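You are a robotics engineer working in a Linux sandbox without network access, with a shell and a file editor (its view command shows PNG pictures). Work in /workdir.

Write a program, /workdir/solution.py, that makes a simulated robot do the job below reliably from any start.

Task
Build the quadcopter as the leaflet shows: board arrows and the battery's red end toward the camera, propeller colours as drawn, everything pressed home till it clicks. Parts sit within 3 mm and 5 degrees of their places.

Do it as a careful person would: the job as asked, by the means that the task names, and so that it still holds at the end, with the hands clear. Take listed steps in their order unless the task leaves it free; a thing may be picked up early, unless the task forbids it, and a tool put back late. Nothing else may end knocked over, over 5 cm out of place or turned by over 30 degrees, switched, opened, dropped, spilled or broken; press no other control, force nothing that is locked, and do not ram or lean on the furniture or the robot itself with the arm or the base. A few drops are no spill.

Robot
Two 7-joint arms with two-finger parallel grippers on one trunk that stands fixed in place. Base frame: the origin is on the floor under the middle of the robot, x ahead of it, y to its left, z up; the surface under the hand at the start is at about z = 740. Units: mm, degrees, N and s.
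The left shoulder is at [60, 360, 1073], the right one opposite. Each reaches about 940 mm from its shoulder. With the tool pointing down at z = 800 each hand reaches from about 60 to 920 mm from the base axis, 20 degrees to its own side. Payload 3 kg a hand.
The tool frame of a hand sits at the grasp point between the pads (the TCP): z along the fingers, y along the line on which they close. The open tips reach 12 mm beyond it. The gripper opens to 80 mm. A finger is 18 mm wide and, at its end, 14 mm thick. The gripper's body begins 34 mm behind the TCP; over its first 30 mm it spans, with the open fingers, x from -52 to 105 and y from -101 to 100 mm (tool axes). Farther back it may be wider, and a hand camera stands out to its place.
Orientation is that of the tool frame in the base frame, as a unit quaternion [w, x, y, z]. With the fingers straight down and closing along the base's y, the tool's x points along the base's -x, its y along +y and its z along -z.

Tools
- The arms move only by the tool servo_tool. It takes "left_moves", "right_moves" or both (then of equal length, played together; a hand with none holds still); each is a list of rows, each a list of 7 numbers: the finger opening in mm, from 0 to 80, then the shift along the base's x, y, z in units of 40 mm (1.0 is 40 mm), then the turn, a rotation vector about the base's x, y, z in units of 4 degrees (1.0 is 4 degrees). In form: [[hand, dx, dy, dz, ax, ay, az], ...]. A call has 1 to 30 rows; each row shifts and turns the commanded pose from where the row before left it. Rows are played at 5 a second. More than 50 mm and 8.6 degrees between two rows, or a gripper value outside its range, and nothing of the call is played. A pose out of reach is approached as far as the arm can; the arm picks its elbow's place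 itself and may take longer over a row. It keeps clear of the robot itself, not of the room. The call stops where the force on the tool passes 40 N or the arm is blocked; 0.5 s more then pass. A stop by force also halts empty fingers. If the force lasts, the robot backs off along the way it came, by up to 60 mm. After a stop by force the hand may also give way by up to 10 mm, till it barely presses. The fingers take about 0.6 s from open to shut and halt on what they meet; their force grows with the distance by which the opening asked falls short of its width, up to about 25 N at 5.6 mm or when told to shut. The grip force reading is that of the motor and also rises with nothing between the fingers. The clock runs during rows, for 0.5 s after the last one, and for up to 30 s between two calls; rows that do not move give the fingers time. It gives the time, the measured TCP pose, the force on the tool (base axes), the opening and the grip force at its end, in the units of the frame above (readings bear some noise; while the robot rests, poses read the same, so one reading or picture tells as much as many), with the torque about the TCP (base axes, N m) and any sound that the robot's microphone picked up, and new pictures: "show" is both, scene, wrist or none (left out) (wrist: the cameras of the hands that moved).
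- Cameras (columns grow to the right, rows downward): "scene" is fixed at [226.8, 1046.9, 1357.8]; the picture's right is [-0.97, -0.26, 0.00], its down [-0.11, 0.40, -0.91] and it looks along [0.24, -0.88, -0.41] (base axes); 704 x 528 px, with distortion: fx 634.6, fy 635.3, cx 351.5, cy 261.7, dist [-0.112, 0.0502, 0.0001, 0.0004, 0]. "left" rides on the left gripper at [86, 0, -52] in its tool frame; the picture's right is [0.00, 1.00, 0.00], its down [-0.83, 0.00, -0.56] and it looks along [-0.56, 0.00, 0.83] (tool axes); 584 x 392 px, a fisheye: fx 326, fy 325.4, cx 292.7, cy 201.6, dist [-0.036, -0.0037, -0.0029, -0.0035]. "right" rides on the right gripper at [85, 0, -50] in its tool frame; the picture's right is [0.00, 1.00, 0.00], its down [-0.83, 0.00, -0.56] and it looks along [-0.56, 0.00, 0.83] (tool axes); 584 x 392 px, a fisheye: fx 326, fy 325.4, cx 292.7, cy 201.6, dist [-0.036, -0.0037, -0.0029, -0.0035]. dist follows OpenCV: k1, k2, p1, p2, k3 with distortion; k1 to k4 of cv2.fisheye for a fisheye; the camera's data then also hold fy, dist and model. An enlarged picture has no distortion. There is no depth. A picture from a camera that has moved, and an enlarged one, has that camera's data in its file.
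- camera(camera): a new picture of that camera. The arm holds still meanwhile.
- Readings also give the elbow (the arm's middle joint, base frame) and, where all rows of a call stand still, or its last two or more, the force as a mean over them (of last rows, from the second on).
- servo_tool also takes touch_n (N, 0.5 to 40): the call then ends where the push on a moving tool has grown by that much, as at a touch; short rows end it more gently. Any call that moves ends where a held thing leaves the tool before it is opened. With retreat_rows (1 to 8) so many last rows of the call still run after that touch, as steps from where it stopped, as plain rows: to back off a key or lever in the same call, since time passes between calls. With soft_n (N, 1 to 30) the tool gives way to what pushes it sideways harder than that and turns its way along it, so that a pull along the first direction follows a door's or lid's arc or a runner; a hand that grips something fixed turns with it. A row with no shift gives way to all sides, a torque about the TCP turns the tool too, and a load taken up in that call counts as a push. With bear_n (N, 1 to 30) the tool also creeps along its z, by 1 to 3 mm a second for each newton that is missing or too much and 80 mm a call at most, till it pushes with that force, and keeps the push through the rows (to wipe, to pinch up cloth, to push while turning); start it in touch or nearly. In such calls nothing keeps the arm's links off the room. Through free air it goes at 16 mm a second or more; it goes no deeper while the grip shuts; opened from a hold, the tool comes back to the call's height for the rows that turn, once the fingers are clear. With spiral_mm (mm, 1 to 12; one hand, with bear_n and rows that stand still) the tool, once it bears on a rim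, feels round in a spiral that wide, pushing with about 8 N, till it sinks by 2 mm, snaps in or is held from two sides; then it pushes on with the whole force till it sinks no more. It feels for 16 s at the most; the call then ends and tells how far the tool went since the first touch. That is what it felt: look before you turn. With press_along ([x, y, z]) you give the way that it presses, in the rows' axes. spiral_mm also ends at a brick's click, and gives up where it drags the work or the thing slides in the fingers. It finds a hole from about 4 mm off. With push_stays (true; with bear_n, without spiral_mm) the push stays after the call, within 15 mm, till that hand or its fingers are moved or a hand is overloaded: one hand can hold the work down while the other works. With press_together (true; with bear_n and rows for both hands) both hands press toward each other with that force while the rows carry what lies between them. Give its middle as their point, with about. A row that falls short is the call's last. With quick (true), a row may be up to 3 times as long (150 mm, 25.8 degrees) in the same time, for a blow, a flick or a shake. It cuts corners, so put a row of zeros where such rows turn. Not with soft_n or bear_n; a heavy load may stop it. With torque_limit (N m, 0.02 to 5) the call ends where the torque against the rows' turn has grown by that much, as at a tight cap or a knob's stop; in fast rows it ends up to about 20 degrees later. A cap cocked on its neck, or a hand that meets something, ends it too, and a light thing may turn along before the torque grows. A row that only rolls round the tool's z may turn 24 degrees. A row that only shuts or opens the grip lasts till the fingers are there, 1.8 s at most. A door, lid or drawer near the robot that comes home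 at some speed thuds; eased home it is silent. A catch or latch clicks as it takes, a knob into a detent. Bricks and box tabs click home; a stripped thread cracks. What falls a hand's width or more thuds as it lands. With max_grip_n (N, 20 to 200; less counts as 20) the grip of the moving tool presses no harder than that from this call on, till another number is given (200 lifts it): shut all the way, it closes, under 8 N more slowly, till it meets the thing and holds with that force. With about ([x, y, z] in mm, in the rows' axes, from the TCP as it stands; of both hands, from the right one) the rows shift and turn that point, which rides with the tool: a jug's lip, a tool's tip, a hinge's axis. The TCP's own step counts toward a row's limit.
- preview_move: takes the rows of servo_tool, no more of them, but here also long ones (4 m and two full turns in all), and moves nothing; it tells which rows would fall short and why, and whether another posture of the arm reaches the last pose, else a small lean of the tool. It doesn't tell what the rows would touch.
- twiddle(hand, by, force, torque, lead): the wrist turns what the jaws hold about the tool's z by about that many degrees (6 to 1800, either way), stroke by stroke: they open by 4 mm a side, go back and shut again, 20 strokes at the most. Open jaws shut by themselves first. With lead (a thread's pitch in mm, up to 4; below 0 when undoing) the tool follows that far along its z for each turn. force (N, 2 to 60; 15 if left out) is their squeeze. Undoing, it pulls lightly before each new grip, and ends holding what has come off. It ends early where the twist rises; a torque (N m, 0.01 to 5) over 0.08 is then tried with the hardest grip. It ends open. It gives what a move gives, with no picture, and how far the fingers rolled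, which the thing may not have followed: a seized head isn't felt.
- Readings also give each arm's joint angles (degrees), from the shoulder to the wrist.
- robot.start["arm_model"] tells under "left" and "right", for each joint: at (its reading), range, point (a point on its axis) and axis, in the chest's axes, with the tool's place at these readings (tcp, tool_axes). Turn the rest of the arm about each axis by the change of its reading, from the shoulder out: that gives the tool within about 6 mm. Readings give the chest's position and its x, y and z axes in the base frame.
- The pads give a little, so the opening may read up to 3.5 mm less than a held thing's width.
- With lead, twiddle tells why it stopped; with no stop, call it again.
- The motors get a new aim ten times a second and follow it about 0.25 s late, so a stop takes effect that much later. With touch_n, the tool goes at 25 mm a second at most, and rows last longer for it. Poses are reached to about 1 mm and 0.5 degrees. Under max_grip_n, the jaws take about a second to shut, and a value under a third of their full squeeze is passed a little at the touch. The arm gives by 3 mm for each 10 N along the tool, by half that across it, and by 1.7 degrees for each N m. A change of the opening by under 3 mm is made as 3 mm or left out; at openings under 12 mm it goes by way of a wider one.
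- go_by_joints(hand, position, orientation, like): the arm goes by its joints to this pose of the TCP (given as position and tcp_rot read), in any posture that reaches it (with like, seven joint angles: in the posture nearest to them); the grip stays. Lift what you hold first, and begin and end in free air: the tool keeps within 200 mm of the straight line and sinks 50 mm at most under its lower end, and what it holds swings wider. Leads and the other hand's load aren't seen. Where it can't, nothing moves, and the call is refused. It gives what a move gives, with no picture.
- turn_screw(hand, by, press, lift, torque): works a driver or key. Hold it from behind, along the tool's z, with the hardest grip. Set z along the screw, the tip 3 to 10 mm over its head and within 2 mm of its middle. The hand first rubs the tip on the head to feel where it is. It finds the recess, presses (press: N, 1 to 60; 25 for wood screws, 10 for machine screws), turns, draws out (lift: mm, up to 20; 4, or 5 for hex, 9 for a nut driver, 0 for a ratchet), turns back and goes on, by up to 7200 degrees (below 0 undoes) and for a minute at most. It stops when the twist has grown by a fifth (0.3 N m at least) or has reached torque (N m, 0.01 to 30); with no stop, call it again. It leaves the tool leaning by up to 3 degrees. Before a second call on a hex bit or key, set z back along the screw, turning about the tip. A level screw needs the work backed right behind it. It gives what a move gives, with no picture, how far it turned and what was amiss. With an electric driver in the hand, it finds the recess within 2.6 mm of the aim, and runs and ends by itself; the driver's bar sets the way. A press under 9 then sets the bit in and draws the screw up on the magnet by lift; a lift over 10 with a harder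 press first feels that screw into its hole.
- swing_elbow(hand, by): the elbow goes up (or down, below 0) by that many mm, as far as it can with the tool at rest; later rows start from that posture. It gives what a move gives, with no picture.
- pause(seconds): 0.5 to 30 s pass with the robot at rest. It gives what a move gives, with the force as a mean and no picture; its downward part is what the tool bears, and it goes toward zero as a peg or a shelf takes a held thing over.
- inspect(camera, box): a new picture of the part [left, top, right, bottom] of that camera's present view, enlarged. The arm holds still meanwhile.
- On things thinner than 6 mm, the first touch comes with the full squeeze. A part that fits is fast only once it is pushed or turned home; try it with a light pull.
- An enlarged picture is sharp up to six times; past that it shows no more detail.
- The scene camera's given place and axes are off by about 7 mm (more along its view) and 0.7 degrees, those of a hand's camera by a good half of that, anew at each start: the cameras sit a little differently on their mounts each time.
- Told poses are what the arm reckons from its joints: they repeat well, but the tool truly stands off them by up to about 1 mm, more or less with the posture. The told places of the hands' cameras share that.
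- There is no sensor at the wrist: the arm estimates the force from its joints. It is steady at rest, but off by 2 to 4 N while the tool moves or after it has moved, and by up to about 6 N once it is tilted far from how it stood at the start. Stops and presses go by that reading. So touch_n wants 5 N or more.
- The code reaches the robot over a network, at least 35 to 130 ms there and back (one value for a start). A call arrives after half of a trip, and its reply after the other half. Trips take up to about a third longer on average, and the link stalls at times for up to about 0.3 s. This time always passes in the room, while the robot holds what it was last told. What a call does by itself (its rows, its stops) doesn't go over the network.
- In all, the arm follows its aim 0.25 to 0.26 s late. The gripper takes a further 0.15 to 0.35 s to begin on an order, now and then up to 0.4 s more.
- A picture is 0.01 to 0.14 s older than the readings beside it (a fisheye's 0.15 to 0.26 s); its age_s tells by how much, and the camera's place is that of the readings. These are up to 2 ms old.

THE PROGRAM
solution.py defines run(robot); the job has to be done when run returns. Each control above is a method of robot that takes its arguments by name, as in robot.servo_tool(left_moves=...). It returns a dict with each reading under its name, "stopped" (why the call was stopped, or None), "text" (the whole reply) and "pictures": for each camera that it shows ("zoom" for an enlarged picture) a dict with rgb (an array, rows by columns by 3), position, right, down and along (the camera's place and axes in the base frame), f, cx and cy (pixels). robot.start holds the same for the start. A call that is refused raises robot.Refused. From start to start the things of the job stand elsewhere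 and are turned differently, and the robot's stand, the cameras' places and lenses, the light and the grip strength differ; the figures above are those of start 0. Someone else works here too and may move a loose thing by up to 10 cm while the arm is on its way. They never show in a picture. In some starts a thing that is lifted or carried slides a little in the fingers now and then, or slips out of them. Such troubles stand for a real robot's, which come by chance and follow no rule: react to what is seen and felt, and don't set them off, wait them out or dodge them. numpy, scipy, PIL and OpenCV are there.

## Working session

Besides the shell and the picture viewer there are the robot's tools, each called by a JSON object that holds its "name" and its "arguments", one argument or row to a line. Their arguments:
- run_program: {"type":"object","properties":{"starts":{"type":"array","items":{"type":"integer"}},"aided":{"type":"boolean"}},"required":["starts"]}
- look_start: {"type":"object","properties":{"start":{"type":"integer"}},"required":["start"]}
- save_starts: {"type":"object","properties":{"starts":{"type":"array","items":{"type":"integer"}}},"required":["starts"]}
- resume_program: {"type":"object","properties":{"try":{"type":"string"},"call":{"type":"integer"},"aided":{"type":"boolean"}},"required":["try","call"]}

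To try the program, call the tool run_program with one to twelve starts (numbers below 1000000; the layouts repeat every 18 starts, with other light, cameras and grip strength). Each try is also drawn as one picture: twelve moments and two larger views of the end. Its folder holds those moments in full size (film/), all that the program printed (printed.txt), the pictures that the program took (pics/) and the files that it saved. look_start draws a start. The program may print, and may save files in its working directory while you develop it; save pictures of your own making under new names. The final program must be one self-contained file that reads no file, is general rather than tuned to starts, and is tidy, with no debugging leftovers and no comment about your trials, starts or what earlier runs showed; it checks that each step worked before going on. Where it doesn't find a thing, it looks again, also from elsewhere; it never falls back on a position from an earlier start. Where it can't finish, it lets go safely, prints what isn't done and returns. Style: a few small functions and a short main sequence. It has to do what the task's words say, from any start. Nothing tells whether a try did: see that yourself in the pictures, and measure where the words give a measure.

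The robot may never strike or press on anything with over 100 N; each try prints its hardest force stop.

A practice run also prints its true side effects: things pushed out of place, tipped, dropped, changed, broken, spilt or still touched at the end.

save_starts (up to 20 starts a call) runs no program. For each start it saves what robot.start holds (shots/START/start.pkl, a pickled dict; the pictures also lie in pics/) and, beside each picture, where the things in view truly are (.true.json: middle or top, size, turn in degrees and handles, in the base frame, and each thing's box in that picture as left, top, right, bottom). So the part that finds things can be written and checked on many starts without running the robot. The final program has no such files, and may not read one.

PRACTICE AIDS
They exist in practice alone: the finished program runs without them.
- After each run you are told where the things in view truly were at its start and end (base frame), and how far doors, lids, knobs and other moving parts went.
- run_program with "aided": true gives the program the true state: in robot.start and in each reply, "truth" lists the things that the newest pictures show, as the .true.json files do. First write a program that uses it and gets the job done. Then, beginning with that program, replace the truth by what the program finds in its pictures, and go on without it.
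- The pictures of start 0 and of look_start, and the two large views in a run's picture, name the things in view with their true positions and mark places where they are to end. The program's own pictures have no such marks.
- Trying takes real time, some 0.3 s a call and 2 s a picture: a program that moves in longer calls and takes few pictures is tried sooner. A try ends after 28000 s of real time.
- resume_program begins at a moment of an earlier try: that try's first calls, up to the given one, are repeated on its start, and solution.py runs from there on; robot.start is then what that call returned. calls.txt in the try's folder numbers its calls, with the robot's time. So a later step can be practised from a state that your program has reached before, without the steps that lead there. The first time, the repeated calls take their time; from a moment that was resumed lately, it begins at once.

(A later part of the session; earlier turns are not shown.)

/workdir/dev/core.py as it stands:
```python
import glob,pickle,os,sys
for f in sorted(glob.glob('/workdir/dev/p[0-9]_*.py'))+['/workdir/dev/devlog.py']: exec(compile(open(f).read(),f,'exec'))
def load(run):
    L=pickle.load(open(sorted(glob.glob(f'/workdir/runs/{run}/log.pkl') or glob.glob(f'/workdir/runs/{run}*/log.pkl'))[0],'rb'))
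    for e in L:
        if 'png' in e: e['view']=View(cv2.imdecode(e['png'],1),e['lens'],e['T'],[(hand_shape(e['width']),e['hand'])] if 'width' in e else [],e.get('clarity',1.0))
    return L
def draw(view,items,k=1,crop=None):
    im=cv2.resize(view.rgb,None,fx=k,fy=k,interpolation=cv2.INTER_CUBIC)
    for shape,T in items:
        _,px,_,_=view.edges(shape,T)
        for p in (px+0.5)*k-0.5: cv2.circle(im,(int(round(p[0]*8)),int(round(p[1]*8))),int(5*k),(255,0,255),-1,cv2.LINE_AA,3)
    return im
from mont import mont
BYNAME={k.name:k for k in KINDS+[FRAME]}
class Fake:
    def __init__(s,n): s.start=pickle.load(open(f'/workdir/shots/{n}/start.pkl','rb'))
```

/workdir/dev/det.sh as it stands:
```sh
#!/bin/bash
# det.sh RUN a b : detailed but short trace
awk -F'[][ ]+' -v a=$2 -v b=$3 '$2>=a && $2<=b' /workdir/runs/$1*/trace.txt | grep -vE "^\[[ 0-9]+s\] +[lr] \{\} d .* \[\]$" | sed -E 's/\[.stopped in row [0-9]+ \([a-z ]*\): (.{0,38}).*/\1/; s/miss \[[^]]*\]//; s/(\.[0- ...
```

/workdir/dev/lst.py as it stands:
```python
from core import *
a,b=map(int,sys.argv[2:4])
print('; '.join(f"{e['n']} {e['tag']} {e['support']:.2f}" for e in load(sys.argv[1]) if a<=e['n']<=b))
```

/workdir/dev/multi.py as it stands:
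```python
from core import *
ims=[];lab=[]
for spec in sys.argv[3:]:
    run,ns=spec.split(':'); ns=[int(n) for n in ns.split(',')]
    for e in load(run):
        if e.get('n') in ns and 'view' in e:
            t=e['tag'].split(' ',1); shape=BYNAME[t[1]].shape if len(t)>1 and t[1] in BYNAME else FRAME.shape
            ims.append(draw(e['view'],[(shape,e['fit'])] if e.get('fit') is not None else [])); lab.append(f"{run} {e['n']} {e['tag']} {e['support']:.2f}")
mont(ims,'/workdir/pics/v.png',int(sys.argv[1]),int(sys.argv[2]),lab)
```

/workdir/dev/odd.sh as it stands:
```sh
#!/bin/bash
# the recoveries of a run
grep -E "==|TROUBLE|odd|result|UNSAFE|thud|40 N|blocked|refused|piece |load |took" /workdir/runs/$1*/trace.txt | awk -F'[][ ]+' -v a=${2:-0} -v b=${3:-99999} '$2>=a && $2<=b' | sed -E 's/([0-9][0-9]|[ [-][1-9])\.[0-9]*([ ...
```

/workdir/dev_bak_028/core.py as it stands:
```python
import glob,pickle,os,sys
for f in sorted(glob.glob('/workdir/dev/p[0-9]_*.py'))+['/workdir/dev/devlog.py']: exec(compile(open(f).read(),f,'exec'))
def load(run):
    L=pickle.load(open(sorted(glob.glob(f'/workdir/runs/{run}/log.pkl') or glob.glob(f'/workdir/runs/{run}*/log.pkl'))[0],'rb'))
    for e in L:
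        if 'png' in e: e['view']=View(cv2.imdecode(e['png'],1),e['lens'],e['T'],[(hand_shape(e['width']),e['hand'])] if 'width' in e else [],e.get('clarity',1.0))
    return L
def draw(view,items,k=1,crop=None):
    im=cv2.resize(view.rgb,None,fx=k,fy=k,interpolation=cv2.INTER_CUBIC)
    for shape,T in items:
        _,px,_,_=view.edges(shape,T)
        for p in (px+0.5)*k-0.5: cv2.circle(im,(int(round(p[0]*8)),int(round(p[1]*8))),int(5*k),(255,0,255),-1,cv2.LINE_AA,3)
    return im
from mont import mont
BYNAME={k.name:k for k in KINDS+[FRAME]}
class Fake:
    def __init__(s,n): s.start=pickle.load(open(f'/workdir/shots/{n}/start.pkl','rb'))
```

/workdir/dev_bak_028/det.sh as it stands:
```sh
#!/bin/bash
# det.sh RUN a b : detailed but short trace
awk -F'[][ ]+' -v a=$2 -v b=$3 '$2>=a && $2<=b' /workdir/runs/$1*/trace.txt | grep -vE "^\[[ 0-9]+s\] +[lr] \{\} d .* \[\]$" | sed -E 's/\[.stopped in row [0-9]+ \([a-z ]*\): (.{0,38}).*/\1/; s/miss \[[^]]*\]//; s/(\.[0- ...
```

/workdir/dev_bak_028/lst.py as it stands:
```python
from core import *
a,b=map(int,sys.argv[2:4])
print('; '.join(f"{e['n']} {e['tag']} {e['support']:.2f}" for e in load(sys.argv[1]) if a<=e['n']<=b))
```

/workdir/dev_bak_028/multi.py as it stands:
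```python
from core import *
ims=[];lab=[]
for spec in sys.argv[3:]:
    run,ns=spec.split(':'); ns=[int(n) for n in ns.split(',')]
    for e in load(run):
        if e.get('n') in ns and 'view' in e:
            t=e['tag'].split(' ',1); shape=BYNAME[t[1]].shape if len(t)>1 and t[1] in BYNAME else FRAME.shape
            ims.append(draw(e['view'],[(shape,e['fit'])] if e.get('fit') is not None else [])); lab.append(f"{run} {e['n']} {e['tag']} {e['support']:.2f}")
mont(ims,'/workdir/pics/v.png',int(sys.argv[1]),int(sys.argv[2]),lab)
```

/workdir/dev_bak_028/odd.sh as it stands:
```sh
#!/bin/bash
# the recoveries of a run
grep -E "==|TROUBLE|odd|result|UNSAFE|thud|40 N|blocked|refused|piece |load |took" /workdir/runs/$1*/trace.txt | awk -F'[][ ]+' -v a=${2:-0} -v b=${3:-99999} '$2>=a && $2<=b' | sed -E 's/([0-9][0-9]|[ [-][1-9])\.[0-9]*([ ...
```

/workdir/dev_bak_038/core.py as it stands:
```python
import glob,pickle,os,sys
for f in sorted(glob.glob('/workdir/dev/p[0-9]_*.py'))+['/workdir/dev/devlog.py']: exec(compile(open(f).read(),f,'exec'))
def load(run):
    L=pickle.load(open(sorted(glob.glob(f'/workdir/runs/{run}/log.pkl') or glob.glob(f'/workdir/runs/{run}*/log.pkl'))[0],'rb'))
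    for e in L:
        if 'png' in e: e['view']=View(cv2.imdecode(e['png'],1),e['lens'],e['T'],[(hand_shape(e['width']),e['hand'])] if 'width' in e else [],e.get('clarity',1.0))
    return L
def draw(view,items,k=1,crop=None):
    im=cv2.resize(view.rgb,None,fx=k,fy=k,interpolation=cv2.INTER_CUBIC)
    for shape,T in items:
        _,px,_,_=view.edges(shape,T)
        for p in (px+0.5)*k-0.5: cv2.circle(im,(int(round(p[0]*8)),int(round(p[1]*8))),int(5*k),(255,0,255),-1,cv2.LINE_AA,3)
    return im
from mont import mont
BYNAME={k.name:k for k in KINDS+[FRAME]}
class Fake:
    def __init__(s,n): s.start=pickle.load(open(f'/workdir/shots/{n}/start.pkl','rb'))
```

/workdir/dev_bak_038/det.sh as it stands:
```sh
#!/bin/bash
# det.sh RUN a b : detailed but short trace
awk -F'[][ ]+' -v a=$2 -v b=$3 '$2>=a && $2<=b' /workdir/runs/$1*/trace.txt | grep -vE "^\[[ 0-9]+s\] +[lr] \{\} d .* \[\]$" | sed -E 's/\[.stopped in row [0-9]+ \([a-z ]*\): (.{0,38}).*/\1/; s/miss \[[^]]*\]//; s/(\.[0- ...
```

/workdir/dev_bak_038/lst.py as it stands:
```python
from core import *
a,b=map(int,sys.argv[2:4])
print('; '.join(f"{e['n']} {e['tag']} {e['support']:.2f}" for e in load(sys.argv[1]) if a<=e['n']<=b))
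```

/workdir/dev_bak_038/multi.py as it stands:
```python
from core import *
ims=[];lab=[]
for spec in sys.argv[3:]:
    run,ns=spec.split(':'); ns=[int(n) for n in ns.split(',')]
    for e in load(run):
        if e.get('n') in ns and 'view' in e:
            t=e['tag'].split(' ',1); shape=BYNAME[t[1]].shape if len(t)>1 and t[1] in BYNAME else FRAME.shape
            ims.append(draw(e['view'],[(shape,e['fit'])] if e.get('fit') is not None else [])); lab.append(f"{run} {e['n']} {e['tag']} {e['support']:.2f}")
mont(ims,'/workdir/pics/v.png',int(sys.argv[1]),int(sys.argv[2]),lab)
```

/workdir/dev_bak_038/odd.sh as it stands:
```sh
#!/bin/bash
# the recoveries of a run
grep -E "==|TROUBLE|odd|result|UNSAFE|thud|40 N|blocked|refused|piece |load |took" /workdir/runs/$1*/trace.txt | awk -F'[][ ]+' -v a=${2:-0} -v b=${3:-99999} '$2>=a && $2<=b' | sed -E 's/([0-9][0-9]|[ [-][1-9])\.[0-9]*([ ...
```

{"name": "run_program", "arguments": {
  "starts": [1080,1082,1084,1086,1087,1091,1093,1095,1097,1081]
}}

```text
start 1080: the program ran to its end; ended at 923 s after 555 calls; force stops 1, the hardest at 40 N; side effects: none; picture: runs/040_start1080/film.png
truly, at the start (base frame, mm): quadcopter frame middle [571.0, -24.0, 760.0], turned -84.0 degrees; green motor board middle [414.0, 39.0, 745.0], turned -166.0 degrees; purple flight board middle [607.0, -401.0, 745.0], turned 17.0 degrees; black camera middle [451.0, -240.0, 751.0], turned 149.0 degrees; yellow flight battery middle [411.0, 232.0, 750.0], turned -171.0 degrees; red canopy middle [740.0, -101.0, 755.0], turned -164.0 degrees; white aerial middle [494.0, 136.0, 747.0], turned 47.0 degrees; quadcopter motor middle [543.0, -319.0, 754.0], turned -175.0 degrees; quadcopter motor middle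 [413.0, -54.0, 754.0], turned 86.0 degrees; quadcopter motor middle [589.0, -291.0, 754.0], turned -85.0 degrees; quadcopter motor middle [542.0, 294.0, 754.0], turned -130.0 degrees; orange propeller middle [701.0, -263.0, 768.0], turned -85.0 degrees; orange propeller middle [655.0, 175.0, 768.0], turned -95.0 degrees; blue propeller middle [756.0, -261.0, 768.0], turned -86.0 degrees; blue propeller middle [710.0, 175.0, 768.0], turned -92.0 degrees; short peg board middle [728.0, -262.0, 755.0], turned -89.0 degrees
truly, at the end (base frame, mm): quadcopter frame middle [566.0, -16.0, 760.0], turned -87.0 degrees; green motor board middle [568.0, -49.0, 761.0], turned -87.0 degrees; purple flight board middle [568.0, -50.0, 771.0], turned -87.0 degrees; black camera middle [571.0, -101.0, 767.0], turned -87.0 degrees; yellow flight battery middle [564.0, 20.0, 767.0], turned -87.0 degrees; red canopy middle [568.0, -50.0, 772.0], turned -87.0 degrees; white aerial middle [561.0, 71.0, 793.0], turned 59.0 degrees; quadcopter motor middle [488.0, -99.0, 771.0], turned -158.0 degrees; quadcopter motor middle [480.0, 51.0, 771.0], turned 83.0 degrees; quadcopter motor middle [644.0, 60.0, 771.0], turned -72.0 degrees; quadcopter motor middle [652.0, -90.0, 771.0], turned -163.0 degrees; orange propeller middle [480.0, 51.0, 781.0], turned -106.0 degrees; orange propeller middle [652.0, -90.0, 781.0], turned -86.0 degrees; blue propeller middle [644.0, 60.0, 781.0], turned -83.0 degrees; blue propeller middle [488.0, -99.0, 781.0], turned -87.0 degrees; blue receiver box middle [549.0, 421.0, 748.0], turned 8.0 degrees
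The quadcopter is built.
cpu 154

start 1082: the program ran to its end; ended at 961 s after 574 calls; force stops 0; side effects: none; picture: runs/040_start1082/film.png
truly, at the start (base frame, mm): quadcopter frame middle [657.0, 54.0, 760.0], turned -91.0 degrees; green motor board middle [549.0, -87.0, 745.0], turned -84.0 degrees; purple flight board middle [615.0, -196.0, 745.0], turned 134.0 degrees; black camera middle [512.0, -262.0, 751.0], turned -114.0 degrees; yellow flight battery middle [547.0, 227.0, 750.0], turned -38.0 degrees; red canopy middle [709.0, -343.0, 755.0], turned 11.0 degrees; white aerial middle [801.0, 83.0, 747.0], turned 176.0 degrees; quadcopter motor middle [504.0, 67.0, 754.0], turned -150.0 degrees; quadcopter motor middle [510.0, 156.0, 754.0], turned 94.0 degrees; quadcopter motor middle [456.0, -35.0, 754.0], turned -58.0 degrees; quadcopter motor middle [549.0, 304.0, 754.0], turned 67.0 degrees; orange propeller middle [719.0, -148.0, 768.0], turned -96.0 degrees; orange propeller middle [674.0, 304.0, 768.0], turned -100.0 degrees; blue propeller middle [773.0, -158.0, 768.0], turned -97.0 degrees; blue propeller middle [728.0, 300.0, 768.0], turned -97.0 degrees; short peg board middle [746.0, -153.0, 755.0], turned -100.0 degrees
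truly, at the end (base frame, mm): quadcopter frame middle [660.0, 58.0, 760.0], turned -95.0 degrees; green motor board middle [657.0, 24.0, 761.0], turned -94.0 degrees; purple flight board middle [657.0, 24.0, 771.0], turned -95.0 degrees; black camera middle [653.0, -27.0, 767.0], turned -95.0 degrees; yellow flight battery middle [662.0, 94.0, 767.0], turned -95.0 degrees; red canopy middle [657.0, 24.0, 772.0], turned 85.0 degrees; white aerial middle [667.0, 145.0, 793.0], turned 100.0 degrees; quadcopter motor middle [735.0, -27.0, 771.0], turned -180.0 degrees; quadcopter motor middle [572.0, -14.0, 771.0], turned 86.0 degrees; quadcopter motor middle [584.0, 136.0, 771.0], turned -42.0 degrees; quadcopter motor middle [747.0, 122.0, 771.0], turned 72.0 degrees; orange propeller middle [735.0, -27.0, 781.0], turned -95.0 degrees; orange propeller middle [584.0, 136.0, 781.0], turned -95.0 degrees; blue propeller middle [572.0, -14.0, 781.0], turned -94.0 degrees; blue propeller middle [747.0, 122.0, 781.0], turned -95.0 degrees
The quadcopter is built.
cpu 166

start 1084: the program ran to its end; ended at 964 s after 558 calls; force stops 0; side effects: none; picture: runs/040_start1084/film.png
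truly, at the start (base frame, mm): quadcopter frame middle [631.0, 59.0, 760.0], turned 91.0 degrees; green motor board middle [482.0, -270.0, 745.0], turned -12.0 degrees; purple flight board middle [416.0, -225.0, 745.0], turned -13.0 degrees; black camera middle [614.0, -67.0, 751.0], turned -162.0 degrees; yellow flight battery middle [361.0, 85.0, 750.0], turned 4.0 degrees; red canopy middle [481.0, -96.0, 755.0], turned 174.0 degrees; white aerial middle [508.0, 164.0, 747.0], turned 116.0 degrees; quadcopter motor middle [426.0, -348.0, 754.0], turned 44.0 degrees; quadcopter motor middle [376.0, -31.0, 754.0], turned 95.0 degrees; quadcopter motor middle [423.0, 153.0, 754.0], turned -63.0 degrees; quadcopter motor middle [480.0, 19.0, 754.0], turned 93.0 degrees; orange propeller middle [598.0, -291.0, 768.0], turned -81.0 degrees; orange propeller middle [455.0, 298.0, 768.0], turned -105.0 degrees; blue propeller middle [653.0, -286.0, 768.0], turned -82.0 degrees; blue propeller middle [509.0, 289.0, 768.0], turned -102.0 degrees; long peg board middle [509.0, 289.0, 755.0], turned -100.0 degrees
truly, at the end (base frame, mm): quadcopter frame middle [627.0, 61.0, 760.0], turned 89.0 degrees; black camera middle [629.0, 147.0, 767.0], turned 89.0 degrees; yellow flight battery middle [626.0, 26.0, 767.0], turned 89.0 degrees; red canopy middle [628.0, 95.0, 772.0], turned 88.0 degrees; white aerial middle [625.0, -26.0, 793.0], turned 64.0 degrees; quadcopter motor middle [711.0, 138.0, 771.0], turned -126.0 degrees; quadcopter motor middle [543.0, -8.0, 771.0], turned 123.0 degrees; quadcopter motor middle [707.0, -12.0, 771.0], turned -128.0 degrees; quadcopter motor middle [547.0, 142.0, 771.0], turned 87.0 degrees; orange propeller middle [547.0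, 142.0, 781.0], turned -92.0 degrees; orange propeller middle [707.0, -12.0, 781.0], turned -131.0 degrees; blue propeller middle [543.0, -8.0, 781.0], turned -91.0 degrees; blue propeller middle [711.0, 138.0, 781.0], turned -52.0 degrees; blue receiver box middle [499.0, 421.0, 748.0], turned 8.0 degrees; long peg board middle [508.0, 290.0, 755.0], turned -100.0 degrees; brown mailer right inner wall middle [449.0, 531.0, 741.0], turned to -0.0 degrees (shut 90.0, open 0.0)
truly, parts that move: brown mailer right inner wall turns from 90 (shut) to 0 (open) degrees: -0 at the start, -0 to -0 on the way, -0 at the end
Trouble: the motor has moved
The quadcopter is built.
cpu 165

start 1086: the program ran to its end; ended at 1019 s after 594 calls; force stops 0; side effects: none; picture: runs/040_start1086/film.png
truly, at the start (base frame, mm): quadcopter frame middle [545.0, 15.0, 760.0], turned -90.0 degrees; green motor board middle [393.0, 24.0, 745.0], turned -46.0 degrees; purple flight board middle [700.0, -73.0, 745.0], turned -75.0 degrees; black camera middle [391.0, -158.0, 751.0], turned 124.0 degrees; yellow flight battery middle [417.0, 255.0, 750.0], turned -171.0 degrees; red canopy middle [387.0, -328.0, 755.0], turned -29.0 degrees; white aerial middle [419.0, 377.0, 747.0], turned 166.0 degrees; quadcopter motor middle [341.0, -117.0, 754.0], turned -35.0 degrees; quadcopter motor middle [677.0, 29.0, 754.0], turned -163.0 degrees; quadcopter motor middle [494.0, -266.0, 754.0], turned 92.0 degrees; quadcopter motor middle [443.0, 194.0, 754.0], turned -160.0 degrees; orange propeller middle [586.0, -250.0, 768.0], turned -61.0 degrees; orange propeller middle [571.0, 243.0, 768.0], turned -107.0 degrees; blue propeller middle [636.0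, -227.0, 768.0], turned -62.0 degrees; blue propeller middle [625.0, 231.0, 768.0], turned -104.0 degrees; short peg board middle [611.0, -239.0, 755.0], turned -65.0 degrees
truly, at the end (base frame, mm): quadcopter frame middle [472.0, 40.0, 760.0], turned -91.0 degrees; green motor board middle [472.0, 6.0, 761.0], turned -91.0 degrees; purple flight board middle [471.0, 6.0, 771.0], turned -91.0 degrees; black camera middle [470.0, -45.0, 767.0], turned -92.0 degrees; yellow flight battery middle [473.0, 76.0, 767.0], turned -91.0 degrees; red canopy middle [471.0, 6.0, 772.0], turned 89.0 degrees; white aerial middle [474.0, 127.0, 793.0], turned 103.0 degrees; quadcopter motor middle [555.0, 110.0, 771.0], turned -5.0 degrees; quadcopter motor middle [552.0, -40.0, 771.0], turned 151.0 degrees; quadcopter motor middle [389.0, -37.0, 771.0], turned 114.0 degrees; quadcopter motor middle [391.0, 113.0, 771.0], turned 163.0 degrees; orange propeller middle [391.0, 113.0, 781.0], turned -51.0 degrees; orange propeller middle [552.0, -40.0, 781.0], turned -91.0 degrees; blue propeller middle [555.0, 110.0, 781.0], turned -91.0 degrees; blue propeller middle [389.0, -37.0, 781.0], turned -91.0 degrees; blue receiver box middle [499.0, 471.0, 748.0], turned 8.0 degrees
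Trouble: the frame has moved
Trouble: the hand was stopped on its way
The quadcopter is built.
cpu 190

start 1087: the program crashed; ended at 672 s after 416 calls; force stops 0; side effects: none; picture: runs/040_start1087/film.png
truly, at the start (base frame, mm): quadcopter frame middle [611.0, 116.0, 760.0], turned 167.0 degrees; green motor board middle [452.0, -18.0, 745.0], turned 57.0 degrees; purple flight board middle [416.0, -89.0, 745.0], turned 112.0 degrees; black camera middle [804.0, -101.0, 751.0], turned 58.0 degrees; yellow flight battery middle [523.0, 303.0, 750.0], turned 169.0 degrees; red canopy middle [599.0, -303.0, 755.0], turned -21.0 degrees; white aerial middle [775.0, 187.0, 747.0], turned -11.0 degrees; quadcopter motor middle [398.0, 118.0, 754.0], turned 39.0 degrees; quadcopter motor middle [391.0, 278.0, 754.0], turned 152.0 degrees; quadcopter motor middle [526.0, -331.0, 754.0], turned -64.0 degrees; quadcopter motor middle [447.0, 283.0, 754.0], turned -134.0 degrees; orange propeller middle [525.0, -104.0, 768.0], turned -85.0 degrees; orange propeller middle [630.0, 375.0, 768.0], turned -108.0 degrees; blue propeller middle [580.0, -103.0, 768.0], turned -86.0 degrees; blue propeller middle [684.0, 363.0, 768.0], turned -105.0 degrees; short peg board middle [553.0, -103.0, 755.0], turned -89.0 degrees
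truly, at the end (base frame, mm): quadcopter frame middle [609.0, 113.0, 760.0], turned 166.0 degrees; green motor board middle [576.0, 121.0, 761.0], turned 166.0 degrees; purple flight board middle [576.0, 121.0, 771.0], turned 166.0 degrees; black camera middle [526.0, 134.0, 767.0], turned 166.0 degrees; yellow flight battery middle [644.0, 104.0, 767.0], turned 166.0 degrees; red canopy middle [576.0, 121.0, 772.0], turned 166.0 degrees; white aerial middle [709.0, -60.0, 747.0], turned 34.0 degrees; quadcopter motor middle [512.0, 53.0, 771.0], turned 19.0 degrees; quadcopter motor middle [553.0, 212.0, 771.0], turned 92.0 degrees; quadcopter motor middle [658.0, 16.0, 771.0], turned -53.0 degrees; quadcopter motor middle [698.0, 175.0, 771.0], turned -155.0 degrees; orange propeller middle [525.0, -104.0, 768.0], turned -85.0 degrees; orange propeller middle [630.0, 375.0, 768.0], turned -108.0 degrees; blue propeller middle [580.0, -103.0, 768.0], turned -86.0 degrees; blue propeller middle [684.0, 363.0, 768.0], turned -105.0 degrees; blue receiver box middle [549.0, 521.0, 748.0], turned 8.0 degrees
4, in <module>
  File "solution.py", line 1717, in run
    try: final_run(Spy(robot))
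         ~~~~~~~~~^^^^^^^^^^^^
  File "solution.py", line 1653, in run
    build(bench)
    ~~~~~^^^^^^^
  File "solution.py", line 1625, in build
    advance(bench)
    ~~~~~~~^^^^^^^
  File "solution.py", line 1555, in advance
    if not any(handle(bench, *plan) for plan in sorted(plans, key=lambda plan: (plan[3].rests is None, plan[0]))):
           ~~~^^^^^^^^^^^^^^^^^^^^^^^^^^^^^^^^^^^^^^^^^^^^^^^^^^^^^^^^^^^^^^^^^^^^^^^^^^^^^^^^^^^^^^^^^^^^^^^^^^^
  File "solution.py", line 1555, in <genexpr>
    if not any(handle(bench, *plan) for plan in sorted(plans, key=lambda plan: (plan[3].rests is None, plan[0]))):
               ~~~~~~^^^^^^^^^^^^^^
  File "solution.py", line 1547, in handle
    put_in(bench, grasp, seat)
    ~~~~~~^^^^^^^^^^^^^^^^^^^^
  File "solution.py", line 1469, in put_in
    see_frame(bench, arm, (kind.shape, arm.T @ inv(grasp.G)))
    ~~~~~~~~~^^^^^^^^^^^^^^^^^^^^^^^^^^^^^^^^^^^^^^^^^^^^^^^^
  File "solution.py", line 1177, in see_frame
    T, support = best_fit([(T, support), locate(view, bench.built, guesses, 25, slack, True, 1.0),
                                         ~~~~~~^^^^^^^^^^^^^^^^^^^^^^^^^^^^^^^^^^^^^^^^^^^^^^^^^^
  File "solution.py", line 450, in locate
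    matches = search([view], shape, guesses, reach, detail, level)[:2]
              ~~~~~~^^^^^^^^^^^^^^^^^^^^^^^^^^^^^^^^^^^^^^^^^^^^^^
  File "solution.py", line 430, in search
    matchers = [matcher(view, shape, centre, size, shifts, detail) for view in views]
                ~~~~~~~^^^^^^^^^^^^^^^^^^^^^^^^^^^^^^^^^^^^^^^^^^^
  File "solution.py", line 403, in matcher
    grid = np.stack(np.meshgrid(*[np.arange(-half - margin, half + margin + 1) / detail] * 2), -1)
                    ~~~~~~~~~~~^^^^^^^^^^^^^^^^^^^^^^^^^^^^^^^^^^^^^^^^^^^^^^^^^^^^^^^^^^^^^^
    output = tuple(x.copy() for x in output)
    output = tuple(x.copy() for x in output)
                   ~~~~~~^^
numpy._core._exceptions._ArrayMemoryError: Unable to allocate 402. TiB for an array with shape (7429797, 7429797) and data type float64

start 1091: the program ran to its end; ended at 880 s after 557 calls; force stops 0; side effects: none; picture: runs/040_start1091/film.png
truly, at the start (base frame, mm): quadcopter frame middle [597.0, 110.0, 760.0], turned 110.0 degrees; green motor board middle [376.0, -207.0, 745.0], turned -154.0 degrees; purple flight board middle [372.0, -109.0, 745.0], turned 77.0 degrees; black camera middle [480.0, -249.0, 751.0], turned 171.0 degrees; yellow flight battery middle [414.0, 211.0, 750.0], turned -44.0 degrees; red canopy middle [455.0, -141.0, 755.0], turned 61.0 degrees; white aerial middle [409.0, 316.0, 747.0], turned -4.0 degrees; quadcopter motor middle [395.0, 106.0, 754.0], turned -77.0 degrees; quadcopter motor middle [376.0, -31.0, 754.0], turned -168.0 degrees; quadcopter motor middle [379.0, -286.0, 754.0], turned 148.0 degrees; quadcopter motor middle [345.0, 234.0, 754.0], turned -110.0 degrees; orange propeller middle [551.0, -133.0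, 768.0], turned -106.0 degrees; orange propeller middle [485.0, 381.0, 768.0], turned -100.0 degrees; blue propeller middle [603.0, -152.0, 768.0], turned -107.0 degrees; blue propeller middle [540.0, 376.0, 768.0], turned -97.0 degrees; long peg board middle [540.0, 376.0, 755.0], turned -95.0 degrees
truly, at the end (base frame, mm): quadcopter frame middle [599.0, 108.0, 760.0], turned 110.0 degrees; green motor board middle [587.0, 139.0, 761.0], turned 110.0 degrees; purple flight board middle [587.0, 140.0, 771.0], turned 110.0 degrees; black camera middle [570.0, 188.0, 767.0], turned 110.0 degrees; yellow flight battery middle [611.0, 74.0, 767.0], turned 110.0 degrees; red canopy middle [587.0, 140.0, 772.0], turned 110.0 degrees; white aerial middle [628.0, 26.0, 793.0], turned -139.0 degrees; quadcopter motor middle [546.0, 13.0, 771.0], turned -96.0 degrees; quadcopter motor middle [649.0, 210.0, 771.0], turned -127.0 degrees; quadcopter motor middle [700.0, 69.0, 771.0], turned -76.0 degrees; quadcopter motor middle [495.0, 154.0, 771.0], turned -167.0 degrees; orange propeller middle [495.0, 154.0, 781.0], turned -70.0 degrees; orange propeller middle [700.0, 69.0, 781.0], turned 150.0 degrees; blue propeller middle [649.0, 210.0, 781.0], turned -70.0 degrees; blue propeller middle [546.0, 13.0, 781.0], turned -110.0 degrees; long peg board middle [541.0, 376.0, 755.0], turned -95.0 degrees
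Trouble: the camera has moved
The quadcopter is built.
cpu 169

start 1093: the program ran to its end; ended at 938 s after 556 calls; force stops 0; side effects: none; picture: runs/040_start1093/film.png
truly, at the start (base frame, mm): quadcopter frame middle [569.0, 94.0, 760.0], turned -90.0 degrees; green motor board middle [486.0, -83.0, 745.0], turned 70.0 degrees; purple flight board middle [397.0, -301.0, 745.0], turned 114.0 degrees; black camera middle [434.0, 41.0, 751.0], turned 130.0 degrees; yellow flight battery middle [413.0, 121.0, 750.0], turned -143.0 degrees; red canopy middle [569.0, -343.0, 755.0], turned -130.0 degrees; white aerial middle [756.0, 296.0, 747.0], turned 117.0 degrees; quadcopter motor middle [427.0, -182.0, 754.0], turned 74.0 degrees; quadcopter motor middle [421.0, 347.0, 754.0], turned -120.0 degrees; quadcopter motor middle [569.0, -48.0, 754.0], turned -11.0 degrees; quadcopter motor middle [657.0, 256.0, 754.0], turned -4.0 degrees; orange propeller middle [591.0, -154.0, 768.0], turned -108.0 degrees; orange propeller middle [521.0, 392.0, 768.0], turned -112.0 degrees; blue propeller middle [642.0, -175.0, 768.0], turned -109.0 degrees; blue propeller middle [574.0, 375.0, 768.0], turned -109.0 degrees; blue receiver box middle [549.0, 521.0, 748.0], turned 8.0 degrees
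truly, at the end (base frame, mm): quadcopter frame middle [569.0, 93.0, 760.0], turned -90.0 degrees; green motor board middle [568.0, 59.0, 761.0], turned -90.0 degrees; purple flight board middle [568.0, 59.0, 771.0], turned -90.0 degrees; black camera middle [568.0, 7.0, 767.0], turned -90.0 degrees; yellow flight battery middle [569.0, 128.0, 767.0], turned -90.0 degrees; red canopy middle [568.0, 59.0, 772.0], turned -90.0 degrees; white aerial middle [569.0, 180.0, 793.0], turned 175.0 degrees; quadcopter motor middle [651.0, 163.0, 771.0], turned 162.0 degrees; quadcopter motor middle [487.0, 164.0, 771.0], turned 164.0 degrees; quadcopter motor middle [486.0, 14.0, 771.0], turned -10.0 degrees; quadcopter motor middle [650.0, 13.0, 771.0], turned -21.0 degrees; orange propeller middle [650.0, 13.0, 781.0], turned -90.0 degrees; orange propeller middle [487.0, 164.0, 781.0], turned 90.0 degrees; blue propeller middle [486.0, 14.0, 781.0], turned -90.0 degrees; blue propeller middle [651.0, 163.0, 781.0], turned -90.0 degrees; long peg board middle [574.0, 375.0, 755.0], turned -107.0 degrees
Trouble: the camera has moved
The quadcopter is built.
cpu 180

start 1095: the program ran to its end; ended at 917 s after 547 calls; force stops 0; side effects: none; picture: runs/040_start1095/film.png
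truly, at the start (base frame, mm): quadcopter frame middle [652.0, 39.0, 760.0], turned -97.0 degrees; green motor board middle [837.0, -188.0, 745.0], turned 47.0 degrees; purple flight board middle [514.0, -181.0, 745.0], turned -88.0 degrees; black camera middle [684.0, -310.0, 751.0], turned -27.0 degrees; yellow flight battery middle [613.0, 232.0, 750.0], turned 42.0 degrees; red canopy middle [536.0, -364.0, 755.0], turned 104.0 degrees; white aerial middle [636.0, 288.0, 747.0], turned -110.0 degrees; quadcopter motor middle [494.0, -239.0, 754.0], turned -115.0 degrees; quadcopter motor middle [834.0, 92.0, 754.0], turned 76.0 degrees; quadcopter motor middle [498.0, 49.0, 754.0], turned -138.0 degrees; quadcopter motor middle [500.0, 133.0, 754.0], turned -18.0 degrees; orange propeller middle [689.0, -205.0, 768.0], turned -86.0 degrees; orange propeller middle [749.0, 285.0, 768.0], turned -110.0 degrees; blue propeller middle [744.0, -205.0, 768.0], turned -87.0 degrees; blue propeller middle [802.0, 271.0, 768.0], turned -107.0 degrees; short peg board middle [717.0, -205.0, 755.0], turned -90.0 degrees
truly, at the end (base frame, mm): quadcopter frame middle [649.0, 32.0, 760.0], turned -99.0 degrees; green motor board middle [644.0, -2.0, 761.0], turned -99.0 degrees; purple flight board middle [644.0, -2.0, 771.0], turned -99.0 degrees; black camera middle [636.0, -53.0, 767.0], turned -99.0 degrees; yellow flight battery middle [655.0, 67.0, 767.0], turned -99.0 degrees; red canopy middle [644.0, -2.0, 772.0], turned -99.0 degrees; white aerial middle [663.0, 118.0, 793.0], turned 106.0 degrees; quadcopter motor middle [718.0, -59.0, 771.0], turned -111.0 degrees; quadcopter motor middle [741.0, 89.0, 771.0], turned 41.0 degrees; quadcopter motor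 middle [580.0, 115.0, 771.0], turned -136.0 degrees; quadcopter motor middle [556.0, -33.0, 771.0], turned -31.0 degrees; orange propeller middle [718.0, -59.0, 781.0], turned -99.0 degrees; orange propeller middle [580.0, 115.0, 781.0], turned -99.0 degrees; blue propeller middle [556.0, -33.0, 781.0], turned -99.0 degrees; blue propeller middle [741.0, 89.0, 781.0], turned -99.0 degrees; blue receiver box middle [649.0, 471.0, 748.0], turned 8.0 degrees
The quadcopter is built.
cpu 149

start 1097: the program ran to its end; ended at 10662 s after 3755 calls; force stops 0; side effects: none; picture: runs/040_start1097/film.png
truly, at the start (base frame, mm): quadcopter frame middle [605.0, 47.0, 760.0], turned -11.0 degrees; green motor board middle [543.0, -225.0, 745.0], turned -152.0 degrees; purple flight board middle [504.0, -319.0, 745.0], turned -141.0 degrees; black camera middle [438.0, -128.0, 751.0], turned 40.0 degrees; yellow flight battery middle [782.0, 6.0, 750.0], turned 46.0 degrees; red canopy middle [513.0, -467.0, 755.0], turned -42.0 degrees; white aerial middle [552.0, 224.0, 747.0], turned 92.0 degrees; quadcopter motor middle [704.0, -110.0, 754.0], turned 134.0 degrees; quadcopter motor middle [445.0, 197.0, 754.0], turned 135.0 degrees; quadcopter motor middle [570.0, -161.0, 754.0], turned -159.0 degrees; quadcopter motor middle [483.0, 297.0, 754.0], turned 127.0 degrees; orange propeller middle [712.0, -240.0, 768.0], turned -100.0 degrees; orange propeller middle [650.0, 260.0, 768.0], turned -80.0 degrees; blue propeller middle [765.0, -253.0, 768.0], turned -101.0 degrees; blue propeller middle [703.0, 274.0, 768.0], turned -77.0 degrees; blue receiver box middle [599.0, 421.0, 748.0], turned 8.0 degrees
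truly, at the end (base frame, mm): quadcopter frame middle [605.0, 49.0, 760.0], turned -11.0 degrees; purple flight board middle [639.0, 42.0, 771.0], turned -11.0 degrees; black camera middle [689.0, 32.0, 767.0], turned -12.0 degrees; yellow flight battery middle [571.0, 56.0, 767.0], turned -11.0 degrees; red canopy middle [639.0, 42.0, 772.0], turned 168.0 degrees; white aerial middle [520.0, 66.0, 793.0], turned 72.0 degrees; quadcopter motor middle [552.0, 143.0, 771.0], turned 165.0 degrees; quadcopter motor middle [699.0, 114.0, 771.0], turned 150.0 degrees; quadcopter motor middle [667.0, -47.0, 771.0], turned -150.0 degrees; quadcopter motor middle [520.0, -18.0, 771.0], turned 101.0 degrees; orange propeller middle [704.0, 88.0, 783.0], turned -111.0 degrees; orange propeller middle [699.0, 114.0, 781.0], turned -11.0 degrees; blue propeller middle [552.0, 143.0, 781.0], turned -91.0 degrees; blue propeller middle [667.0, -47.0, 781.0], turned -11.0 degrees; blue receiver box middle [599.0, 421.0, 748.0], turned 8.0 degrees; brown mailer right inner wall middle [549.0, 531.0, 741.0], turned to -0.0 degrees (shut 90.0, open 0.0)
truly, parts that move: brown mailer right inner wall turns from 90 (shut) to 0 (open) degrees: -0 at the start, -0 to -0 on the way, -0 at the end
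Trouble: the frame has moved
Trouble: the orange propeller is not in its seat
Trouble: the blue propeller is not in its seat
Trouble: the orange propeller is out of sight or reach
Trouble: the orange propeller is out of sight or reach
Trouble: the orange propeller is out of sight or reach
Trouble: the orange propeller is out of sight or reach
Trouble: the orange propeller is out of sight or reach
Trouble: the orange propeller is out of sight or reach
Trouble: the orange propeller is out of sight or reach
Trouble: the orange propeller is out of sight or reach
Trouble: the orange propeller is out of sight or reach
Trouble: the orange propeller is out of sight or reach
Trouble: the orange propeller is out of sight or reach
Trouble: the orange propeller is out of sight or reach
Trouble: the orange propeller is out of sight or reach
Trouble: the orange propeller is out of sight or reach
Trouble: the orange propeller is out of sight or reach
Trouble: the orange propeller is out of sight or reach
Trouble: the orange propeller is out of sight or reach
Trouble: the orange propeller is out of sight or reach
Not done: orange propeller not fitted
cpu 4379

start 1081: the program ran to its end; ended at 987 s after 588 calls; force stops 0; side effects: none; picture: runs/040_start1081/film.png
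truly, at the start (base frame, mm): quadcopter frame middle [684.0, -27.0, 760.0], turned -84.0 degrees; green motor board middle [503.0, -122.0, 745.0], turned 130.0 degrees; purple flight board middle [822.0, -189.0, 745.0], turned -145.0 degrees; black camera middle [567.0, -215.0, 751.0], turned -2.0 degrees; yellow flight battery middle [645.0, 138.0, 750.0], turned 107.0 degrees; red canopy middle [688.0, -399.0, 755.0], turned 84.0 degrees; white aerial middle [869.0, 12.0, 747.0], turned 129.0 degrees; quadcopter motor middle [565.0, -334.0, 754.0], turned 94.0 degrees; quadcopter motor middle [750.0, 114.0, 754.0], turned 21.0 degrees; quadcopter motor middle [510.0, -25.0, 754.0], turned -99.0 degrees; quadcopter motor middle [861.0, 117.0, 754.0], turned 112.0 degrees; orange propeller middle [682.0, -229.0, 768.0], turned -86.0 degrees; orange propeller middle [626.0, 332.0, 768.0], turned -81.0 degrees; blue propeller middle [737.0, -229.0, 768.0], turned -87.0 degrees; blue propeller middle [679.0, 345.0, 768.0], turned -78.0 degrees; short peg board middle [710.0, -229.0, 755.0], turned -90.0 degrees
truly, at the end (base frame, mm): quadcopter frame middle [678.0, -24.0, 760.0], turned -84.0 degrees; purple flight board middle [682.0, -58.0, 771.0], turned -84.0 degrees; black camera middle [687.0, -109.0, 767.0], turned -84.0 degrees; yellow flight battery middle [674.0, 11.0, 767.0], turned -84.0 degrees; red canopy middle [682.0, -58.0, 772.0], turned 96.0 degrees; white aerial middle [669.0, 63.0, 793.0], turned 131.0 degrees; quadcopter motor middle [589.0, 38.0, 771.0], turned 123.0 degrees; quadcopter motor middle [752.0, 56.0, 771.0], turned 29.0 degrees; quadcopter motor middle [605.0, -111.0, 771.0], turned -97.0 degrees; quadcopter motor middle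 [768.0, -94.0, 771.0], turned 80.0 degrees; orange propeller middle [768.0, -94.0, 781.0], turned -84.0 degrees; orange propeller middle [589.0, 38.0, 781.0], turned -84.0 degrees; blue propeller middle [752.0, 56.0, 781.0], turned -123.0 degrees; blue propeller middle [605.0, -111.0, 781.0], turned -84.0 degrees; blue receiver box middle [649.0, 471.0, 748.0], turned 8.0 degrees
Trouble: the hand was stopped on its way
The quadcopter is built.
cpu 176
```

```bash
cd /workdir/dev; grep -E "TROUBLE|passed its" /workdir/runs/040_start10{80,86,87,97,81}/trace.txt | cut -d/ -f4- | cut -c1-150 | head -14; ./odd.sh 040_start1097 395 700 | grep -v " odd "
```

```text
040_start1080/trace.txt:[122   188s]     r {'bear_n': 23} d [-0.97 -0.07  1.8 ] miss [-2.36  1.73  7.49] F [-0.2 -0.3  3.3] w 8.3 ['heard: snap', 'sto
040_start1086/trace.txt:[ 68   104s] TROUBLE the frame has moved [544.58  12.51]
040_start1086/trace.txt:[247   423s] TROUBLE the hand was stopped on its way [ 445.1 -121.4]
040_start1097/trace.txt:[116   197s] TROUBLE the frame has moved [606.71  46.44]
040_start1097/trace.txt:[536   904s] TROUBLE the orange propeller is not in its seat [518.8 -21.1]
040_start1097/trace.txt:[717  1455s] TROUBLE the blue propeller is not in its seat [552.6 144.1]
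040_start1097/trace.txt:[1267  3345s] TROUBLE the orange propeller is out of sight or reach [608.55  48.98]
040_start1097/trace.txt:[1435  3848s] TROUBLE the orange propeller is out of sight or reach [609.1   48.85]
040_start1097/trace.txt:[1583  4278s] TROUBLE the orange propeller is out of sight or reach [607.95  49.32]
040_start1097/trace.txt:[1714  4659s] TROUBLE the orange propeller is out of sight or reach [607.85  48.58]
040_start1097/trace.txt:[1850  5061s] TROUBLE the orange propeller is out of sight or reach [609.35  48.55]
040_start1097/trace.txt:[1985  5453s] TROUBLE the orange propeller is out of sight or reach [608.2   48.91]
040_start1097/trace.txt:[2131  5876s] TROUBLE the orange propeller is out of sight or reach [609.68  48.66]
040_start1097/trace.txt:[2270  6295s] TROUBLE the orange propeller is out of sight or reach [607.83  48.95]
[401] took 16 18.0
[404] load aerial 0.89 [-0.48 0.44 -0.03 0.01 0.37 -0.03]
[407] == aerial 114 left [443 -97 756 -164 40 0.2 ] [516 71 821 -91 -45 -0.13]
[409] piece aerial 0.81 [0.37 -1 0.43 -0.16 -0.06 0.01]
[414] took 16 18.0
[421] load aerial 0.68 [1 1 -2 0.15 -0.42 -0.5 ]
[424] load aerial 0.72 [0.34 -0.13 0.04 0.04 -0.3 -0.15]
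[440] result aerial clicked True 0 0
[440] == orange propeller 15 left [650 260 777 -82 0. -0.01] [694 113 789 -13 0.32 0.18]
[442] piece orange propeller 0.87 [-0.08 1 0.06 -0.12 0.08 -0.01]
[447] took 14 15.0
[449] load orange propeller 0.72 [0.47 -0.8 0.05 0.21 0.13 -0.53]
[454] load orange propeller 0.73 [0.17 -0.01 0.11 -0.01 -0.06 0.06]
[476] result orange propeller clicked True 0 0
[476] == blue propeller 16 left [703 274 777 -81 0. 0. ] [662 -46 790 -15 -0.1 0.1 ]
[478] piece blue propeller 0.88 [0.18 1 0.08 0. 0.1 0.02]
[485] took 13 15.0
[487] load blue propeller 0.75 [0.42 -1 0.17 0.15 0.11 0.67]
[492] load blue propeller 0.75 [0.05 -0.02 0.04 0.03 -0.06 -0.05]
[512] result blue propeller clicked True 0 0
[512] == orange propeller 42 right [709 -237 779 77 21 -0.11] [517 -18 792 -13 21 0.13]
[515] piece orange propeller 0.92 [0.17 -2 -0.02 0.02 -0.06 0.14]
[520] took 13 15.0
[522] load orange propeller 0.76 [0.12 1 0.35 15 -1 0.3 ]
[525] load orange propeller 0.77 [-0.01 0. 0.06 -0.1 0.02 -0.1 ]
[536] TROUBLE the orange propeller is not in its seat [518 -21]
[539] load orange propeller 0.52 [1 -1 3 4 -15 -9]
[696] == blue propeller 42 right [762 -251 779 80 21 -0.05] [552 144 792 -9 21 -0.09]
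[698] piece blue propeller 0.92 [1 -2 0.11 0.08 -0.09 0.04]
```

```bash
cd /workdir/dev; ./det.sh 040_start1097 520 541; ./det.sh 040_start1097 698 722; python3 lst.py 040_start1097 515 541; python3 lst.py 040_start1097 698 722
```

```text
[520] took 13.7 15.0
[522] load orange propeller 0.7 [0.1 1.5 0.3 15.7 -1.4 0.3 ]
[523] frame 0.8 [0.6 -0.8 -0.3 0.0 0.1 -0.0]
[525] load orange propeller 0.7 [-0.0 0. 0.0 -0.1 0.0 -0.1 ]
[526] frame 0.7 [0.1 -0.0 0.2 0.0 0. 0.0]
[530] r {'touch_n': 6} d [0.4 0.1 1.3 ] F [-0.6 1.4 6.2] w 13.1
[531] frame 0.8 [-0.1 -0.0 -0.3 -0.0 -0.0 -0. ]
[534] frame 0.8 [1.6 3.0 0.3 -0.1 0.0 -0.0]
[535] seat orange propeller 0.2 [-0.2 0.3 -1.2 0.3 0.3 -0.3]
[536] TROUBLE the orange propeller is not in its seat [518.8 -21.1]
[539] load orange propeller 0.5 [1.9 -1.2 3.4 4.1 -15.9 -9.8]
[540] r {'touch_n': 6} d F [-0.9 1.6 0.4] w 15.1 the force on the tool changed by as mu
[698] piece blue propeller 0.9 [1.2 -2.2 0.1 0.0 -0.0 0.0]
[703] took 13.7 15.0
[705] load blue propeller 0.7 [-0.7 1.0 0.1 -14.4 -1.3 -0.2]
[706] frame 0.8 [-0.7 0.3 0.2 -0.0 0.0 -0.0]
[708] load blue propeller 0.7 [0.0 0.0 -0.0 0.0 -0.0 0.1]
[709] frame 0.8 [-0.0 -0.1 -0.1 -0. -0.0 -0.0]
[711] r {'touch_n': 6} d [0.1 0.3 1.8] F [0.6 0.9 0.6] w 13.1 the force on the tool changed by as mu
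[712] frame 0.8 [0.1 0.2 0.0 -0.0 -0.0 -0.0]
[715] frame 0.8 [1.7 -2.7 0.2 0.2 0.0 0.0]
[716] seat blue propeller 0.1 [0.0 0.2 -0.6 0.9 0.8 -0.5]
[717] TROUBLE the blue propeller is not in its seat [552.6 144.1]
[720] load blue propeller 0.4 [4.6 2.6 -5.3 -1.0 -8.5 3.8 ]
[721] r {'touch_n': 6} d F [-0.7 1. 3.3] w 15.0 the force on the tool changed by as mu
515 piece orange propeller 0.92; 522 load orange propeller 0.76; 523 frame 0.80; 525 load orange propeller 0.77; 526 frame 0.79; 531 frame 0.81; 534 frame 0.81; 535 seat orange propeller 0.24; 539 load orange propeller 0.52
698 piece blue propeller 0.92; 705 load blue propeller 0.76; 706 frame 0.80; 708 load blue propeller 0.76; 709 frame 0.81; 712 frame 0.82; 715 frame 0.80; 716 seat blue propeller 0.16; 720 load blue propeller 0.42
```

```bash
cd /workdir/dev; python3 multi.py 4 400 040_start1097:449,515,522,535,539,698,705,716
```

```text
(no output)
```

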